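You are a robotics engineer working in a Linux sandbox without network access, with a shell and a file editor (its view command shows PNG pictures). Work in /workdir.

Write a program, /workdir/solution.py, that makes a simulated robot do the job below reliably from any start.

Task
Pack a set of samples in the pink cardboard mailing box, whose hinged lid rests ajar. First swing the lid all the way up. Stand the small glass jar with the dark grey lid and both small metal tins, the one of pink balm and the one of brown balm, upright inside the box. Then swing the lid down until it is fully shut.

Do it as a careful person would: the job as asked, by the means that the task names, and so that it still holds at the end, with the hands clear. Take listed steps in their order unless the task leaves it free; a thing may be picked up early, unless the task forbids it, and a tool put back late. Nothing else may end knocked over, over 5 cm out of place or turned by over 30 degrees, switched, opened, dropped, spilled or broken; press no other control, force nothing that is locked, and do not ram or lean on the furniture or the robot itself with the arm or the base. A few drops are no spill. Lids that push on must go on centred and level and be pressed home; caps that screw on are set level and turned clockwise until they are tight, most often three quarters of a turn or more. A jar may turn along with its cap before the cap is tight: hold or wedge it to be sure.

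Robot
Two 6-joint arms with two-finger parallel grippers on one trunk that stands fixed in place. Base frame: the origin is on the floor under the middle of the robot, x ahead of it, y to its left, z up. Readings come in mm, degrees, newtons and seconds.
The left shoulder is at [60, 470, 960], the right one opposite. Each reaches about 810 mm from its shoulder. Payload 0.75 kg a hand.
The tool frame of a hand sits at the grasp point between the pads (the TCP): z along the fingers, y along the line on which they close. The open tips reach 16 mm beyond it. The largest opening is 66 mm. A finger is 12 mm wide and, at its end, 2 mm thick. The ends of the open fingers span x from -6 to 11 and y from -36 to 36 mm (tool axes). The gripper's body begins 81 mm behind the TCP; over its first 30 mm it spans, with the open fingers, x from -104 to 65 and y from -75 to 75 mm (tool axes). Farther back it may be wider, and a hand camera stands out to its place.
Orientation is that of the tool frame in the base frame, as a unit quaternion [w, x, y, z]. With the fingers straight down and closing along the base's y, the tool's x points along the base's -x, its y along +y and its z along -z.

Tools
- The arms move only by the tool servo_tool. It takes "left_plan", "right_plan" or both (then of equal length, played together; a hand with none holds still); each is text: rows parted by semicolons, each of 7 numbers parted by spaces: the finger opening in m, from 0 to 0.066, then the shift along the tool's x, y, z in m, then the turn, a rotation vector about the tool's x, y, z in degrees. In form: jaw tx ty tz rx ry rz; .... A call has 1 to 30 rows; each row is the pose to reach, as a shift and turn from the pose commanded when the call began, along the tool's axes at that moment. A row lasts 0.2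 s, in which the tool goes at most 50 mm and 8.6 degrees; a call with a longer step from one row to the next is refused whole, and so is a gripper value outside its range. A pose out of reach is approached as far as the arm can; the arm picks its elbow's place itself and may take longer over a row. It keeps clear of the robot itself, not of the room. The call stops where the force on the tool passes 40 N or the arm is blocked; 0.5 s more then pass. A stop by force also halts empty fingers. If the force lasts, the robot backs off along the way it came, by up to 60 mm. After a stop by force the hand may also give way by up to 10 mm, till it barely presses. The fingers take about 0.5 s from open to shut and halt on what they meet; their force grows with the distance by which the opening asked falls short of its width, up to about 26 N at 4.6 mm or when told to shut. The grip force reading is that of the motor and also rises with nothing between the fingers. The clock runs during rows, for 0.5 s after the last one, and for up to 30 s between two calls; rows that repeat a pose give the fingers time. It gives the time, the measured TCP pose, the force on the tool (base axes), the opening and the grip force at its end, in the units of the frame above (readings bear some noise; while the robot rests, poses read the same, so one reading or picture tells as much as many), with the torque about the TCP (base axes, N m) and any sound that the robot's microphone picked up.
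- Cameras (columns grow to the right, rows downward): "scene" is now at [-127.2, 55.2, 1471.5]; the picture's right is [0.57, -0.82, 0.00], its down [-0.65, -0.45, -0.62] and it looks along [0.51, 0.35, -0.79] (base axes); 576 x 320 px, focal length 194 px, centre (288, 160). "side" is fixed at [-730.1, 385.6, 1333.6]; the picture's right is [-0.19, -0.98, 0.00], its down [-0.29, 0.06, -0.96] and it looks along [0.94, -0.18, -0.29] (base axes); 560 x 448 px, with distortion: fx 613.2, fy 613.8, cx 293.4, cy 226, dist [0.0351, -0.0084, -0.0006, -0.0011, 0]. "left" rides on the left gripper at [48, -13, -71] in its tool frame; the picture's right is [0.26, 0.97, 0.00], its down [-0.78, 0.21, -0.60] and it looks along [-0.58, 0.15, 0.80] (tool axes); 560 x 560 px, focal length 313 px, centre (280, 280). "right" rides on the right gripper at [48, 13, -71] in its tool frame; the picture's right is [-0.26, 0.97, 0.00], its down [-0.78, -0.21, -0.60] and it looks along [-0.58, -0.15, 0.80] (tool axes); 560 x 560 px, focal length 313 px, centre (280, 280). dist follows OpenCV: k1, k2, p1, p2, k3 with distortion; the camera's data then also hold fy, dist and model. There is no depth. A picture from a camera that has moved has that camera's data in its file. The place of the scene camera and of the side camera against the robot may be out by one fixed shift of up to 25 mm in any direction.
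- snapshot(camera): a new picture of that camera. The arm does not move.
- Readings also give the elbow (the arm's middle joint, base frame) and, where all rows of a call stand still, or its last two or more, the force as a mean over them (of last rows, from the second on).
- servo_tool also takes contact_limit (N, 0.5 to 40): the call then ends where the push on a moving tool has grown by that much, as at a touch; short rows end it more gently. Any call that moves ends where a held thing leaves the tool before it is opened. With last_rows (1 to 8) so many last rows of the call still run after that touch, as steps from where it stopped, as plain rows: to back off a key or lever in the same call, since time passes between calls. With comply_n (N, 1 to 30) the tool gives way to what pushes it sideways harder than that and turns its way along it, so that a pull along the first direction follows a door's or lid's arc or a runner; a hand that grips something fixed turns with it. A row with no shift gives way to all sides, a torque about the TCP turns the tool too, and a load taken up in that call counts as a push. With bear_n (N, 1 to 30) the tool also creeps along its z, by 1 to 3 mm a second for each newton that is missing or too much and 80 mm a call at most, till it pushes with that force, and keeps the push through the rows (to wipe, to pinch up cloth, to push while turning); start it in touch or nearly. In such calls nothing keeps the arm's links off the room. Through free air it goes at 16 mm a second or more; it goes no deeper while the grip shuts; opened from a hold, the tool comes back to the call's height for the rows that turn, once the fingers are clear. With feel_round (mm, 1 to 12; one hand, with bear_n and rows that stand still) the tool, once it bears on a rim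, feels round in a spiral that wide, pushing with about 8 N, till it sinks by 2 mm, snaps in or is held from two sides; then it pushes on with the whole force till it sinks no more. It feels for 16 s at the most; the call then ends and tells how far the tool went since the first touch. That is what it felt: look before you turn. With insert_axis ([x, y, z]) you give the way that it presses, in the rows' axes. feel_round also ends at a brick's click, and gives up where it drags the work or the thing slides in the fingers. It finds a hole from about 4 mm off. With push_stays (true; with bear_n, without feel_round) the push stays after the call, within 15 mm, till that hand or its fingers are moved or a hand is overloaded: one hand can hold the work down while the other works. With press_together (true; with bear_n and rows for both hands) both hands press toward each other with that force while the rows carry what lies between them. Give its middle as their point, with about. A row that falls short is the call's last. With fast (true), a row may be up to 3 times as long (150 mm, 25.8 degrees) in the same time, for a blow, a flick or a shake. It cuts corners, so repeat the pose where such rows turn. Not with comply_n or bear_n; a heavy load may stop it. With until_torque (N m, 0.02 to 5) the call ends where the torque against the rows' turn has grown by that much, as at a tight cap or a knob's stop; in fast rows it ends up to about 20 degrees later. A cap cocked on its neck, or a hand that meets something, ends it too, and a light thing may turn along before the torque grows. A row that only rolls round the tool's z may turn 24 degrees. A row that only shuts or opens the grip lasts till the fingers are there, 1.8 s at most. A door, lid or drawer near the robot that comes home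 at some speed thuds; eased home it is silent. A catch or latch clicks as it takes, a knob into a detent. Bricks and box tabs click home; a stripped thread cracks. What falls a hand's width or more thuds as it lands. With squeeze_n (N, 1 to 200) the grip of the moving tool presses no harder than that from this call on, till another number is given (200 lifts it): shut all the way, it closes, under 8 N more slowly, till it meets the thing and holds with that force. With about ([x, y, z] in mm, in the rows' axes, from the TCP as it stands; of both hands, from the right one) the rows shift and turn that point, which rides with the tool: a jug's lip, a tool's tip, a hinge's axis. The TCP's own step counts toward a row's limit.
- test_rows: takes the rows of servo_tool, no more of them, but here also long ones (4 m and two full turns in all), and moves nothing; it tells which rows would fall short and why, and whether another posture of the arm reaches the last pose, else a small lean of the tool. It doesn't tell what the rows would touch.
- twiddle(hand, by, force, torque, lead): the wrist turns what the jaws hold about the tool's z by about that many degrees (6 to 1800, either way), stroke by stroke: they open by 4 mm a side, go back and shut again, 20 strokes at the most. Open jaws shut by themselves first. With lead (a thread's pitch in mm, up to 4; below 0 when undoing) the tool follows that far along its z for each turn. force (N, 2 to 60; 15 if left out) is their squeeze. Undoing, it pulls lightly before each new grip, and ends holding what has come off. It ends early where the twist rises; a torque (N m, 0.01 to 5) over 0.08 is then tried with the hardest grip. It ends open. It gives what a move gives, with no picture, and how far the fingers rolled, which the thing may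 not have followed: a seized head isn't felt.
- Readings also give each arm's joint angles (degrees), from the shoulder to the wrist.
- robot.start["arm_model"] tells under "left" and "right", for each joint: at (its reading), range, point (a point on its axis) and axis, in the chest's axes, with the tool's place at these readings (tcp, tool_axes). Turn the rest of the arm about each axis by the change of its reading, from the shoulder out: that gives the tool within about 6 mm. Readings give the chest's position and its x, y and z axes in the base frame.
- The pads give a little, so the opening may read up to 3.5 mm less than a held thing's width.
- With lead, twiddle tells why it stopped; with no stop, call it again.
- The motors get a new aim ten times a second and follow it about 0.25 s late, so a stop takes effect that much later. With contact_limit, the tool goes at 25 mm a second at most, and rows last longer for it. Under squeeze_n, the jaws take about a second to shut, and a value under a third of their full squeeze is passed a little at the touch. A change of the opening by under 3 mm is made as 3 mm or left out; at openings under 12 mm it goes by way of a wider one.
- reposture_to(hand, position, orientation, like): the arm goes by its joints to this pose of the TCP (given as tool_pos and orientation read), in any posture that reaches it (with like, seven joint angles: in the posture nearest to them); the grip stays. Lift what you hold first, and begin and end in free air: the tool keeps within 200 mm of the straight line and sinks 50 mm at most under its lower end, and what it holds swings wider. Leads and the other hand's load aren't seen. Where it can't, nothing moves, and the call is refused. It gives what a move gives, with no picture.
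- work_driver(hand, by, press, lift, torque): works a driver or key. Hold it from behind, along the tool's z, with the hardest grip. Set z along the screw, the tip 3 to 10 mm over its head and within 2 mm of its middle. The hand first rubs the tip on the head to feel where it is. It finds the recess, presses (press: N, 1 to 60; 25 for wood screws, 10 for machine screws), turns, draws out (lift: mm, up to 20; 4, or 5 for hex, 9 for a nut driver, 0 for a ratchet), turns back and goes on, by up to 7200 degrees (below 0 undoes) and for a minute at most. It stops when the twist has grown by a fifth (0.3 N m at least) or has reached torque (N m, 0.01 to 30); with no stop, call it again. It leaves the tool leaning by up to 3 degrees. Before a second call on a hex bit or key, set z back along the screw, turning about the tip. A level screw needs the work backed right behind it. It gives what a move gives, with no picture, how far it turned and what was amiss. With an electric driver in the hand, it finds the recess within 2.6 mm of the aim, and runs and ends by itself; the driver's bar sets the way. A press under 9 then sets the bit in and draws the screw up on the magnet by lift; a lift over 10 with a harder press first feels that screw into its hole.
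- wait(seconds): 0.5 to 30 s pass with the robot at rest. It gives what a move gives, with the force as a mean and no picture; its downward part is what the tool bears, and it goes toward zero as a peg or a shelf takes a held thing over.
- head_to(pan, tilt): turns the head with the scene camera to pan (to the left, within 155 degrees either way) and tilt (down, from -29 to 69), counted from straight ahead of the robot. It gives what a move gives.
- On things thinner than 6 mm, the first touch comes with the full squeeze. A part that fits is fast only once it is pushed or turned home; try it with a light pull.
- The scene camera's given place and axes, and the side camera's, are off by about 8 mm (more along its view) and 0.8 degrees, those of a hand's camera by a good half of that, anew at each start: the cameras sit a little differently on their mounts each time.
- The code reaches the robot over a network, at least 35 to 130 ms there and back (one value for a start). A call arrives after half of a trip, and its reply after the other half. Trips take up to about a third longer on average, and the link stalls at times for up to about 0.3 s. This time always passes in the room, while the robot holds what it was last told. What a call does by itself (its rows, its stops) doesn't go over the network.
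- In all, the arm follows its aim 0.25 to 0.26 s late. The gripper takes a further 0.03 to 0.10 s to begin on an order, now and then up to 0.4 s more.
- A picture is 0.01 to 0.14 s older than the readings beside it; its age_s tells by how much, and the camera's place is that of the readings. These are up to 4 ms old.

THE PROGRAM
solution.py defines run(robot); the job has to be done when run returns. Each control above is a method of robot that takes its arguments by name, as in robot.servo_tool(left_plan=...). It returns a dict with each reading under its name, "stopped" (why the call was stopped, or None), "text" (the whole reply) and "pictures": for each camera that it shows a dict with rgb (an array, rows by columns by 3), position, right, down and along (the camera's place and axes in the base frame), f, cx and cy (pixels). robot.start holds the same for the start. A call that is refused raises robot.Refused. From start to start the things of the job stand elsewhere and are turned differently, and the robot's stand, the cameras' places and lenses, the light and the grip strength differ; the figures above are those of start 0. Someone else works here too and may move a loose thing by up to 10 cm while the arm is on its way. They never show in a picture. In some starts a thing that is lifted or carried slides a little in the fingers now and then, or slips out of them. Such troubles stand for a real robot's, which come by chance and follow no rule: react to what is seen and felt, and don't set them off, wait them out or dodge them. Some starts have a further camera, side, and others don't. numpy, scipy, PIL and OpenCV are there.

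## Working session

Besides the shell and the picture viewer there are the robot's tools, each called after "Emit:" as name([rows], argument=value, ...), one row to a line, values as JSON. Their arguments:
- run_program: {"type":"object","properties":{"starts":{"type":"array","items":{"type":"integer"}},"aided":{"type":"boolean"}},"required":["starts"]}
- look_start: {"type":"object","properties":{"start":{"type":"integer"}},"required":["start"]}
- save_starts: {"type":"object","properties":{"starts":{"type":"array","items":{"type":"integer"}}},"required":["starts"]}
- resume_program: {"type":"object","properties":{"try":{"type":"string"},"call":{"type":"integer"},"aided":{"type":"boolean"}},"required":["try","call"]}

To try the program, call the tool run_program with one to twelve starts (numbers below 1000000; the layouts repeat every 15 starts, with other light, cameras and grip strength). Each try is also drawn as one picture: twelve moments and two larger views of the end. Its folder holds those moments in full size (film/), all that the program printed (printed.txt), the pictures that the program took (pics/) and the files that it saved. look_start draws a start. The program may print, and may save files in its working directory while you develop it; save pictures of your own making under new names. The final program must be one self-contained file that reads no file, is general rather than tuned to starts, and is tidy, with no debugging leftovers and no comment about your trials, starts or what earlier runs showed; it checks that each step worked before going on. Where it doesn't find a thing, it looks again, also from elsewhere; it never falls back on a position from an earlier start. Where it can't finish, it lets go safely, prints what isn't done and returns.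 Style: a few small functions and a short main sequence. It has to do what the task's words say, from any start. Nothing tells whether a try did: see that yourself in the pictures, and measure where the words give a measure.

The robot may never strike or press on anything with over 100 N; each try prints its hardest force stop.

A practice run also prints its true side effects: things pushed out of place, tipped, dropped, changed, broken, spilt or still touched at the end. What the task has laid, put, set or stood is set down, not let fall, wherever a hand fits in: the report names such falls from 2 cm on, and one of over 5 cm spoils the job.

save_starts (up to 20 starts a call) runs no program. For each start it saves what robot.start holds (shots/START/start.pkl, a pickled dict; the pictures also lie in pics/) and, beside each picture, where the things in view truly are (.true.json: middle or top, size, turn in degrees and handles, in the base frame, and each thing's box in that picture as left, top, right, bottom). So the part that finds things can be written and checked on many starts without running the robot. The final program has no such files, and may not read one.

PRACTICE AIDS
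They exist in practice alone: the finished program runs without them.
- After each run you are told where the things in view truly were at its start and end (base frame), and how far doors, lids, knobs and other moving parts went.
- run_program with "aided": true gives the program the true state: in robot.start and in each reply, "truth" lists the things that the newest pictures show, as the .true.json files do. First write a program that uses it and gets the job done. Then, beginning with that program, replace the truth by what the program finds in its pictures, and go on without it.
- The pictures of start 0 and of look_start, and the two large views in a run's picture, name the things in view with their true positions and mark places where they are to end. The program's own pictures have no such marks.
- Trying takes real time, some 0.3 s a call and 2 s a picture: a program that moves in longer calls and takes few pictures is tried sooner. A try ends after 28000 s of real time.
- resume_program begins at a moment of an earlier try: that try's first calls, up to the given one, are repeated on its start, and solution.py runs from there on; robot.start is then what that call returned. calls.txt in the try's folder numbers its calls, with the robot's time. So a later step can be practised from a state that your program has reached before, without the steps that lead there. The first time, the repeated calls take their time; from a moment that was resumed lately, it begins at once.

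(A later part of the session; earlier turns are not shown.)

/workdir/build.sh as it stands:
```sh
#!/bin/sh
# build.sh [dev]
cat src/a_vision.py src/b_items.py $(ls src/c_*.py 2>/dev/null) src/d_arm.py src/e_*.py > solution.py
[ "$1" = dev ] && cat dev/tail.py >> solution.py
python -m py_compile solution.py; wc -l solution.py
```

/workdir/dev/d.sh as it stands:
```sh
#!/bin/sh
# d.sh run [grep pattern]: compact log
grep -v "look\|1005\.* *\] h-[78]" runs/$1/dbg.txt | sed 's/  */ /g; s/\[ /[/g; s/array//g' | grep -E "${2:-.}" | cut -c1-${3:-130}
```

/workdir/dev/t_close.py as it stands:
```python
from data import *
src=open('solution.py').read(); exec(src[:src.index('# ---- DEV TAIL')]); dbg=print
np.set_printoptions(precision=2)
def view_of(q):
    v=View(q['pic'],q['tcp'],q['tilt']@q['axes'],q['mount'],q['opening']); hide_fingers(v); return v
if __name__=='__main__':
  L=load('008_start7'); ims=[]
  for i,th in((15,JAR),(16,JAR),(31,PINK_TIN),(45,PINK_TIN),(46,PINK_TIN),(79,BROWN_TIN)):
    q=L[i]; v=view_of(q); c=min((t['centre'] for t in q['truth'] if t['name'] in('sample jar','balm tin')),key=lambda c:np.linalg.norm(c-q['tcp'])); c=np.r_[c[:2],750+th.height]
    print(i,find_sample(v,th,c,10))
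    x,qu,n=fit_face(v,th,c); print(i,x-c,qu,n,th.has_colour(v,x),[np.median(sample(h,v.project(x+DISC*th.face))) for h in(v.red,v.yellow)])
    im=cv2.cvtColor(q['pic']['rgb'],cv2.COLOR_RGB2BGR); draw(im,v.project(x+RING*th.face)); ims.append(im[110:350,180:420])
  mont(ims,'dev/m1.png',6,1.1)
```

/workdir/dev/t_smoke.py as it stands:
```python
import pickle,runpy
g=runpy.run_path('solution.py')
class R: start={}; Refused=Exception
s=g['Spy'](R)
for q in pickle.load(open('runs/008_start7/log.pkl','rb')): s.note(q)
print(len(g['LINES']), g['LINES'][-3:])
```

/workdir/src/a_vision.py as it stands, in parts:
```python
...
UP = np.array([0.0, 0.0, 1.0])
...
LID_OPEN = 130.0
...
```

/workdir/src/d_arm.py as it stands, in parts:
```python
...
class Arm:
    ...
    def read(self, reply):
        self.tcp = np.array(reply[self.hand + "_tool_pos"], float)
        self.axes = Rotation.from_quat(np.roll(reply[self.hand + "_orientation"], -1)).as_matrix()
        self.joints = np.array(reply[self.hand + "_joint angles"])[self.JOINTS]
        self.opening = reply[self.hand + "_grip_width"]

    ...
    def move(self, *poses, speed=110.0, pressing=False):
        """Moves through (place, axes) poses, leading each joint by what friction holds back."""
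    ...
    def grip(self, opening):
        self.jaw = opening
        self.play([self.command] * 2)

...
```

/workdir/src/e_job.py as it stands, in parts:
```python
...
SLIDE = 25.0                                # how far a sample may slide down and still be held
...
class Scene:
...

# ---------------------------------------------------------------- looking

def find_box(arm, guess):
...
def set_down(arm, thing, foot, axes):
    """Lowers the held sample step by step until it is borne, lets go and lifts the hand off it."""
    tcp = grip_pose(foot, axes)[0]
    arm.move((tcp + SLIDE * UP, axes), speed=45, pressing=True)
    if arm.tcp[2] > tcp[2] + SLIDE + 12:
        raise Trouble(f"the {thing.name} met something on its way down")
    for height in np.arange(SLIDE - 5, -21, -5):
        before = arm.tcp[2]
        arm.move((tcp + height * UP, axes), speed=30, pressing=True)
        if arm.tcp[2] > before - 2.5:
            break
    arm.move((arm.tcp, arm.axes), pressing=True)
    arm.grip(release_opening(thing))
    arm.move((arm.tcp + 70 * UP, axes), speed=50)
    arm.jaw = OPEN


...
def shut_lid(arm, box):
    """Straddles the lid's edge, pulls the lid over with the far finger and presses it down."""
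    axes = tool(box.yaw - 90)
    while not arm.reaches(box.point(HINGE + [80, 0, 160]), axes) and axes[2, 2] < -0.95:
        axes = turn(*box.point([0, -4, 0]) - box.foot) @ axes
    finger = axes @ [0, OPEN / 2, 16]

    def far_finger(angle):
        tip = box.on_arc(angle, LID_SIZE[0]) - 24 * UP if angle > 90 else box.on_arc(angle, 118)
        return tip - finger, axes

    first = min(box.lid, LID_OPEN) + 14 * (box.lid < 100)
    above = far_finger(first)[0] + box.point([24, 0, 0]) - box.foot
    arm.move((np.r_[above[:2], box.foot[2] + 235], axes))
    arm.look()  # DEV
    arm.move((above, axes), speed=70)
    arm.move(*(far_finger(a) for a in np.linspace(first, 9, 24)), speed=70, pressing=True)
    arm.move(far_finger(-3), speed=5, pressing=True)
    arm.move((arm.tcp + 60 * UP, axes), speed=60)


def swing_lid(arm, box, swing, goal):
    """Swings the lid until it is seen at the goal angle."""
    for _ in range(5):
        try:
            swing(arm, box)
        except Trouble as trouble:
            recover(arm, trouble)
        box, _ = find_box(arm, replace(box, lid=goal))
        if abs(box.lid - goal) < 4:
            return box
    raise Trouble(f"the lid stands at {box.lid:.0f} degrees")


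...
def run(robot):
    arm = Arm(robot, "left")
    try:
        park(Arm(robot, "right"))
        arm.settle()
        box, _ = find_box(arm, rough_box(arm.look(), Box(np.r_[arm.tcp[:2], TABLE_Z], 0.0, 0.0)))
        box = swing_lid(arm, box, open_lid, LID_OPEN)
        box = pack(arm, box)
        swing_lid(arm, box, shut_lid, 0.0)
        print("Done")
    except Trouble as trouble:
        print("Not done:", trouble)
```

Emit:
run_program(starts=[3,4,5], aided=true)

```text
start 3: the program ran to its end; ended at 321 s after 249 calls; force stops 1, the hardest at 40 N; side effects: none; picture: runs/013_start3/film.png
truly, at the start (base frame, mm): pink mailer lid middle [353.0, 330.0, 847.0], turned to 29.3 degrees (shut 0.0, open 130.0); sample jar middle [310.0, 110.0, 774.0], turned -90.0 degrees; pink mailer inside top [350.0, 330.0, 753.0], turned -90.0 degrees; balm tin middle [303.0, -160.0, 771.0], turned -17.0 degrees; balm tin middle [310.0, 182.0, 771.0], turned 83.0 degrees; glass cleaner spray trigger middle [380.0, -253.0, 975.0], turned to -0.0 degrees (shut 0.0, open 20.0); glass cleaner spray middle [380.0, -290.0, 885.0], turned -90.0 degrees; card reader middle [430.0, -460.0, 761.0], turned -78.0 degrees; eye shadow palette lid middle [506.0, 546.0, 805.0], turned to 105.0 degrees (shut 0.0, open 125.0); pink mailer middle [350.0, 330.0, 780.0], turned -90.0 degrees; eye shadow palette middle [450.0, 540.0, 756.0], turned -84.0 degrees; airbrush compressor vent valve middle [593.0, -150.0, 939.0], turned to 0.0 degrees (shut 0.0, open 90.0); card reader charger middle [680.0, -450.0, 768.0], turned -90.0 degrees; lip gloss middle [430.0, 690.0, 802.0], turned -90.0 degrees; lip gloss middle [400.0, 730.0, 802.0], turned -90.0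 degrees; airbrush compressor power switch middle [546.0, -111.0, 898.0], slid to 0.0 (shut 0.0, open 18.0)
truly, at the end (base frame, mm): pink mailer lid middle [346.0, 329.0, 812.0], turned to -0.0 degrees (shut 0.0, open 130.0); sample jar middle [353.0, 387.0, 777.0], turned -93.0 degrees; pink mailer inside top [352.0, 329.0, 753.0], turned -90.0 degrees; balm tin middle [352.0, 323.0, 774.0], turned 111.0 degrees; balm tin middle [350.0, 269.0, 774.0], turned 83.0 degrees; lid middle [353.0, 387.0, 798.0], turned -93.0 degrees; glass cleaner spray trigger middle [380.0, -253.0, 975.0], turned to -0.0 degrees (shut 0.0, open 20.0); pink mailer middle [352.0, 329.0, 780.0], turned -90.0 degrees; eye shadow palette lid middle [506.0, 546.0, 805.0], turned to 105.0 degrees (shut 0.0, open 125.0); eye shadow palette middle [450.0, 540.0, 756.0], turned -84.0 degrees; lip gloss middle [430.0, 690.0, 802.0], turned -90.0 degrees; glass cleaner spray middle [380.0, -290.0, 885.0], turned -90.0 degrees; lip gloss middle [400.0, 730.0, 802.0], turned -90.0 degrees; card reader middle [430.0, -460.0, 761.0], turned -78.0 degrees; bulb mirror middle [690.0, 470.0, 985.0], turned -90.0 degrees; lip gloss middle [430.0, 770.0, 802.0], turned -90.0 degrees
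truly, parts that move: pink mailer lid turns from 0 (shut) to 130 (open) degrees: 29.3 at the start, -0 to 130 on the way, -0 at the end; glass cleaner spray trigger turns from 0 (shut) to 20 (open) degrees: -0 at the start, -0 to -0 on the way, -0 at the end; eye shadow palette lid turns from 0 (shut) to 125 (open) degrees: 105 at the start, 105 to 105 on the way, 105 at the end; airbrush compressor vent valve turns from 0 (shut) to 90 (open) degrees: 0 at the start, 0 to 0 on the way, 0 at the end; airbrush compressor power switch slides from 0 (shut) to 18 (open) mm: 0 at the start, 0 to 0 on the way, 0 at the end; bulb mirror power switch slides from 0 (shut) to 18 (open) mm: 0 at the start, 0 to 0 on the way, 0 at the end; airbrush air slider slides from 0 (shut) to 18 (open) mm: 0 at the start, 0 to 0 on the way, 0 at the end; mirror table blushers drawer slides from 0 (shut) to 330 (open) mm: 0 at the start, 0 to 0 on the way, 0 at the end
Trying again: the tin of brown balm is not where it was
Trying again: the left arm was stopped: stopped in row 27 (left hand): the force on the tool passed its limit at 40 N (the readings are from after the stop); the commanded pose is now the measured one
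Done

start 4: the program ran to its end; ended at 283 s after 215 calls; force stops 1, the hardest at 40 N; side effects: none; picture: runs/013_start4/film.png
truly, at the start (base frame, mm): pink mailer lid middle [353.0, 380.0, 847.0], turned to 29.3 degrees (shut 0.0, open 130.0); sample jar middle [310.0, 160.0, 774.0], turned -90.0 degrees; pink mailer inside top [350.0, 380.0, 753.0], turned -90.0 degrees; balm tin middle [310.0, 20.0, 771.0], turned -90.0 degrees; balm tin middle [292.0, 231.0, 771.0], turned 128.0 degrees; glass cleaner spray trigger middle [380.0, -203.0, 975.0], turned to -0.0 degrees (shut 0.0, open 20.0); card reader middle [430.0, -410.0, 761.0], turned -78.0 degrees; glass cleaner spray middle [380.0, -240.0, 885.0], turned -90.0 degrees; pink mailer middle [350.0, 380.0, 780.0], turned -90.0 degrees; card reader charger middle [680.0, -400.0, 768.0], turned -90.0 degrees; eye shadow palette lid middle [506.0, 596.0, 805.0], turned to 105.0 degrees (shut 0.0, open 125.0); lid middle [310.0, 160.0, 795.0], turned -90.0 degrees; eye shadow palette middle [450.0, 590.0, 756.0], turned -84.0 degrees; airbrush compressor vent valve middle [593.0, -100.0, 939.0], turned to 0.0 degrees (shut 0.0, open 90.0); bulb mirror middle [690.0, 520.0, 985.0], turned -90.0 degrees
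truly, at the end (base frame, mm): pink mailer lid middle [347.0, 379.0, 812.0], turned to -0.0 degrees (shut 0.0, open 130.0); sample jar middle [350.0, 434.0, 777.0], turned -90.0 degrees; pink mailer inside top [353.0, 379.0, 753.0], turned -90.0 degrees; balm tin middle [352.0, 372.0, 774.0], turned -90.0 degrees; balm tin middle [349.0, 314.0, 774.0], turned 128.0 degrees; lid middle [350.0, 434.0, 798.0], turned -90.0 degrees; pink mailer middle [353.0, 379.0, 780.0], turned -90.0 degrees; eye shadow palette lid middle [506.0, 596.0, 805.0], turned to 105.0 degrees (shut 0.0, open 125.0); eye shadow palette middle [450.0, 590.0, 756.0], turned -84.0 degrees; glass cleaner spray trigger middle [380.0, -203.0, 975.0], turned to -0.0 degrees (shut 0.0, open 20.0); lip gloss middle [430.0, 740.0, 802.0], turned -90.0 degrees; lip gloss middle [400.0, 780.0, 802.0], turned -90.0 degrees; glass cleaner spray middle [380.0, -240.0, 885.0], turned -90.0 degrees; bulb mirror middle [690.0, 520.0, 985.0], turned -90.0 degrees; card reader middle [430.0, -410.0, 761.0], turned -78.0 degrees; lip gloss middle [430.0, 820.0, 802.0], turned -90.0 degrees
truly, parts that move: pink mailer lid turns from 0 (shut) to 130 (open) degrees: 29.3 at the start, -0 to 130 on the way, -0 at the end; glass cleaner spray trigger turns from 0 (shut) to 20 (open) degrees: -0 at the start, -0 to -0 on the way, -0 at the end; eye shadow palette lid turns from 0 (shut) to 125 (open) degrees: 105 at the start, 105 to 105 on the way, 105 at the end; airbrush compressor vent valve turns from 0 (shut) to 90 (open) degrees: 0 at the start, 0 to 0 on the way, 0 at the end; bulb mirror power switch slides from 0 (shut) to 18 (open) mm: 0 at the start, 0 to 0 on the way, 0 at the end; airbrush air slider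 slides from 0 (shut) to 18 (open) mm: 0 at the start, 0 to 0 on the way, 0 at the end; airbrush compressor power switch slides from 0 (shut) to 18 (open) mm: 0 at the start, 0 to 0 on the way, 0 at the end; mirror table blushers drawer slides from 0 (shut) to 330 (open) mm: 0 at the start, 0 to 0 on the way, 0 at the end
Trying again: the tin of brown balm is not where it was
Trying again: the left arm was stopped: stopped in row 26 (left hand): the force on the tool passed its limit at 40 N (the readings are from after the stop); the commanded pose is now the measured one
Done

start 5: the program ran to its end; ended at 245 s after 168 calls; force stops 0; side effects: none; picture: runs/013_start5/film.png
truly, at the start (base frame, mm): pink mailer lid middle [403.0, 330.0, 847.0], turned to 29.3 degrees (shut 0.0, open 130.0); sample jar middle [360.0, 110.0, 774.0], turned -90.0 degrees; pink mailer inside top [400.0, 330.0, 753.0], turned -90.0 degrees; balm tin middle [346.0, -13.0, 771.0], turned 103.0 degrees; balm tin middle [469.0, 188.0, 771.0], turned 164.0 degrees; glass cleaner spray trigger middle [430.0, -253.0, 975.0], turned to -0.0 degrees (shut 0.0, open 20.0); glass cleaner spray middle [430.0, -290.0, 885.0], turned -90.0 degrees; card reader middle [480.0, -460.0, 761.0], turned -78.0 degrees; pink mailer middle [400.0, 330.0, 780.0], turned -90.0 degrees; airbrush compressor vent valve middle [643.0, -150.0, 939.0], turned to 0.0 degrees (shut 0.0, open 90.0); eye shadow palette lid middle [556.0, 546.0, 805.0], turned to 105.0 degrees (shut 0.0, open 125.0); eye shadow palette middle [500.0, 540.0, 756.0], turned -84.0 degrees; card reader charger middle [730.0, -450.0, 768.0], turned -90.0 degrees; airbrush compressor power switch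 middle [596.0, -111.0, 898.0], slid to 0.0 (shut 0.0, open 18.0); lip gloss middle [480.0, 690.0, 802.0], turned -90.0 degrees
truly, at the end (base frame, mm): pink mailer lid middle [396.0, 329.0, 812.0], turned to -0.0 degrees (shut 0.0, open 130.0); sample jar middle [401.0, 385.0, 777.0], turned -90.0 degrees; balm tin middle [404.0, 324.0, 774.0], turned 105.0 degrees; balm tin middle [406.0, 267.0, 774.0], turned 0.0 degrees; lid middle [401.0, 385.0, 798.0], turned -90.0 degrees; pink mailer middle [402.0, 329.0, 780.0], turned -90.0 degrees; eye shadow palette lid middle [556.0, 546.0, 805.0], turned to 105.0 degrees (shut 0.0, open 125.0); eye shadow palette middle [500.0, 540.0, 756.0], turned -84.0 degrees; glass cleaner spray trigger middle [430.0, -253.0, 975.0], turned to -0.0 degrees (shut 0.0, open 20.0); lip gloss middle [480.0, 690.0, 802.0], turned -90.0 degrees; lip gloss middle [450.0, 730.0, 802.0], turned -90.0 degrees; glass cleaner spray middle [430.0, -290.0, 885.0], turned -90.0 degrees; bulb mirror middle [740.0, 470.0, 985.0], turned -90.0 degrees; lip gloss middle [480.0, 770.0, 802.0], turned -90.0 degrees; card reader middle [480.0, -460.0, 761.0], turned -78.0 degrees; microfibre cloth middle [585.0, 167.0, 753.0], its own corners [[512.0, 246.0, 754.0], [508.0, 99.0, 753.0], [655.0, 91.0, 755.0], [659.0, 238.0, 754.0]], 100% lying open
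truly, parts that move: pink mailer lid turns from 0 (shut) to 130 (open) degrees: 29.3 at the start, -0 to 130 on the way, -0 at the end; glass cleaner spray trigger turns from 0 (shut) to 20 (open) degrees: -0 at the start, -0 to -0 on the way, -0 at the end; airbrush compressor vent valve turns from 0 (shut) to 90 (open) degrees: 0 at the start, 0 to 0 on the way, 0 at the end; eye shadow palette lid turns from 0 (shut) to 125 (open) degrees: 105 at the start, 105 to 105 on the way, 105 at the end; airbrush compressor power switch slides from 0 (shut) to 18 (open) mm: 0 at the start, 0 to 0 on the way, 0 at the end; bulb mirror power switch slides from 0 (shut) to 18 (open) mm: 0 at the start, 0 to 0 on the way, 0 at the end; airbrush air slider slides from 0 (shut) to 18 (open) mm: 0 at the start, 0 to 0 on the way, 0 at the end; mirror table blushers drawer slides from 0 (shut) to 330 (open) mm: 0 at the start, 0 to 0 on the way, 0 at the end
Done
```

```bash
cd /workdir && for r in 013_start3 013_start4; do echo $r; grep -v "look\|TRUE [^pts]" runs/$r/dbg.txt | sed 's/  */ /g' | grep -B4 -A2 "!! call.*force" | cut -c1-110;  grep -v "look\|TRUE [^pts]" runs/$r/dbg.txt | sed 's/  */ /g' | grep -B7 "PRINT.*not where" | cut -c1-100; done; for r in 013_start3 013_start4 013_start5; do dev/d.sh $r 'recheck|!!' 60 | tr '\n' ';'; echo; done
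```

```text
013_start3
 #240 l to [488. 329. 908.3] h-91 err [-0.9 -1.3 0.6] 0.1 w 65.9 lid 130.0
 #241 l to [256.2 331.4 842. ] h-91 err [ 1.3 -1.4 2.2] 0.5 w 65.9 lid 6.6
 TRUE sample jar [353. 387. 777.] -93.0 0
 TRUE tin0 [352. 323. 774.] 111.0 0
 !! call 242 servo_tool stopped in row 27 (left hand): the force on the tool passed its limit at 40 N (the rea
 #243 l to [254.9 331.4 817.3] h-91 err [ 3. -3.5 11.1] 1.7 w 65.9 lid -0.0
PRINT Trying again: the left arm was stopped: stopped in row 27 (left hand): the force on the tool passed its 
plan tin of brown balm lean 0 room 27 inside True [ 0. -61. 3.]
 #179 l to [318.2 193. 916. ] h-90 err [-0.1 2.6 0.8] 0.5 w 65.9 lid 130.0
 #180 l to [318.2 193. 916. ] h-90 err [ 0.5 -0.4 0.4] 0.4 w 65.9 lid 130.0
pick 140 [ 1.7 -6.2 -1.5]
 TRUE tin1 [315. 131. 771.] 83.0 0
 #182 l to [319.9 186.8 842.5] h-90 err [-1.6 -0.2 -0.1] 0.3 w 65.9 lid 130.0
pick 68 None
PRINT Trying again: the tin of brown balm is not where it was
013_start4
 #206 l to [486.3 375.8 908.9] h-91 err [-1. -1. -1.2] 0.2 w 65.6 lid 130.0
 #207 l to [254.5 380.8 842.6] h-91 err [ 0.9 -0.8 1.6] 0.4 w 65.6 lid 6.5
 TRUE tin0 [352. 372. 774.] -90.0 0
 TRUE tin1 [349. 314. 774.] 128.0 0
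 !! call 208 servo_tool stopped in row 26 (left hand): the force on the tool passed its limit at 40 N (the rea
 #209 l to [253.2 380.8 818. ] h-91 err [ 4.2 -2.5 10.4] 1.7 w 65.0 lid -0.0
PRINT Trying again: the left arm was stopped: stopped in row 26 (left hand): the force on the tool passed its 
plan tin of brown balm lean 0 room 31 inside True [ 0. -61. 3.]
 #142 l to [292.7 233.3 916. ] h-92 err [ 0.4 -0.6 -1.6] 0.6 w 65.8 lid 130.0
 #143 l to [292.7 233.3 916. ] h-92 err [-0.3 -0.1 -0.2] 0.2 w 65.8 lid 130.0
pick 140 [ 1. -1. -3.6]
 TRUE tin1 [335. 188. 771.] 128.0 0
 #145 l to [293.7 232.3 840.4] h-92 err [-0.1 0. 1.3] 0.2 w 65.8 lid 130.0
pick 68 None
PRINT Trying again: the tin of brown balm is not where it was
recheck [20.5 -12.6 8.1] -0.2 q0.80 n98;recheck [11. 3.7 4.4] -0.7 q0.98 n47;recheck [11.5 3.8 4.6] -0.7 q0.92 n53;recheck [10.5 3.5 3.2] -0.9 q0.98 n51; !! call 242 servo_tool stopped in row 27 (left hand): the f;
recheck [11.6 -9.3 3.8] -0.3 q0.88 n81;recheck [6. 2.1 -0.7] -1.2 q0.93 n58;recheck [8.4 1.8 3. ] -1.1 q0.93 n61;recheck [7.2 1.7 2.3] -1.0 q0.95 n63; !! call 208 servo_tool stopped in row 26 (left hand): the f;
recheck [-4.1 -7. -1. ] -1.5 q0.81 n89;recheck [2.7 -0.9 2.8] -1.0 q0.96 n68;recheck [3. -1. 2.4] -1.1 q0.96 n82;recheck [2. -0. 1.3] -0.7 q0.92 n51;
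```

```bash
cd /workdir && cat > dev/ed.py <<'E'
class Ed:
    def __init__(s,p): s.p=p; s.s=open(p).read()
    def __enter__(s): return s
    def __exit__(s,*a):
        if a[0] is None: open(s.p,'w').write(s.s)
    def rep(s,a,b,new):
        i=s.s.index(a); j=s.s.index(b,i); s.s=s.s[:i]+new+s.s[j:]
    def sub(s,a,b):
        assert a in s.s,a; s.s=s.s.replace(a,b)
E
python - <<'E'
import sys; sys.path.insert(0,'dev')
from ed import Ed
with Ed('src/e_job.py') as e:
    e.rep("    for height in np.arange(SLIDE - 5","    arm.grip(release_opening","    feel_down(arm, tcp + SLIDE * UP, axes, SLIDE + 20, 30)\n")
    e.sub('''# ---------------------------------------------------------------- looking
''','''def feel_down(arm, tcp, axes, depth, speed):
    """Lowers the hand from tcp in short steps until something bears it, and eases off."""
    for step in np.arange(5, depth + 1, 5):
        before = arm.tcp[2]
        arm.move((tcp - step * UP, axes), speed=speed, pressing=True)
        if arm.tcp[2] > before - 2.5:
            break
    arm.move((arm.tcp, arm.axes), pressing=True)


# ---------------------------------------------------------------- looking
''')
    e.sub("    arm.move(far_finger(-3), speed=5, pressing=True)\n","    feel_down(arm, *far_finger(9), 40, 6)\n")
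    e.sub("def swing_lid(arm, box, swing, goal):","def swing_lid(arm, box, swing, goal, tolerance):")
    e.sub("abs(box.lid - goal) < 4","abs(box.lid - goal) < tolerance")
    e.sub("open_lid, LID_OPEN)","open_lid, LID_OPEN, 4)"); e.sub("shut_lid, 0.0)","shut_lid, 0.0, 1.5)")
E
./build.sh dev; python dev/t_smoke.py | cut -c1-30; python dev/t_fake.py | head -1;  for r in 013_start3 013_start4 013_start5; do dev/d.sh $r 'lid 1[23]' 200 | head -1; done
```

```text
985 solution.py
34 ['      TRUE tin1 [400. 264
(400, 330) [ 0.71 -0.   -0.71] [ -11.  -39.  109. -106.   18.  -95.] [ 63.  13. 159.  26.  77. 146.] step [ 9.  5.  7. 16.  7. 25.]
 #9 l to [500.4 309.5 917.9] h10 err [-0.8 1.1 -4.2] 0.7 w 0.0 lid 130.0
 #9 l to [492.9 358. 913.3] h20 err [-1.1 2. -2.2] 0.8 w 0.0 lid 130.0
 #9 l to [533.8 325.2 910.9] h1 err [-0.3 1.6 -0.9] 0.6 w 0.0 lid 130.0
```

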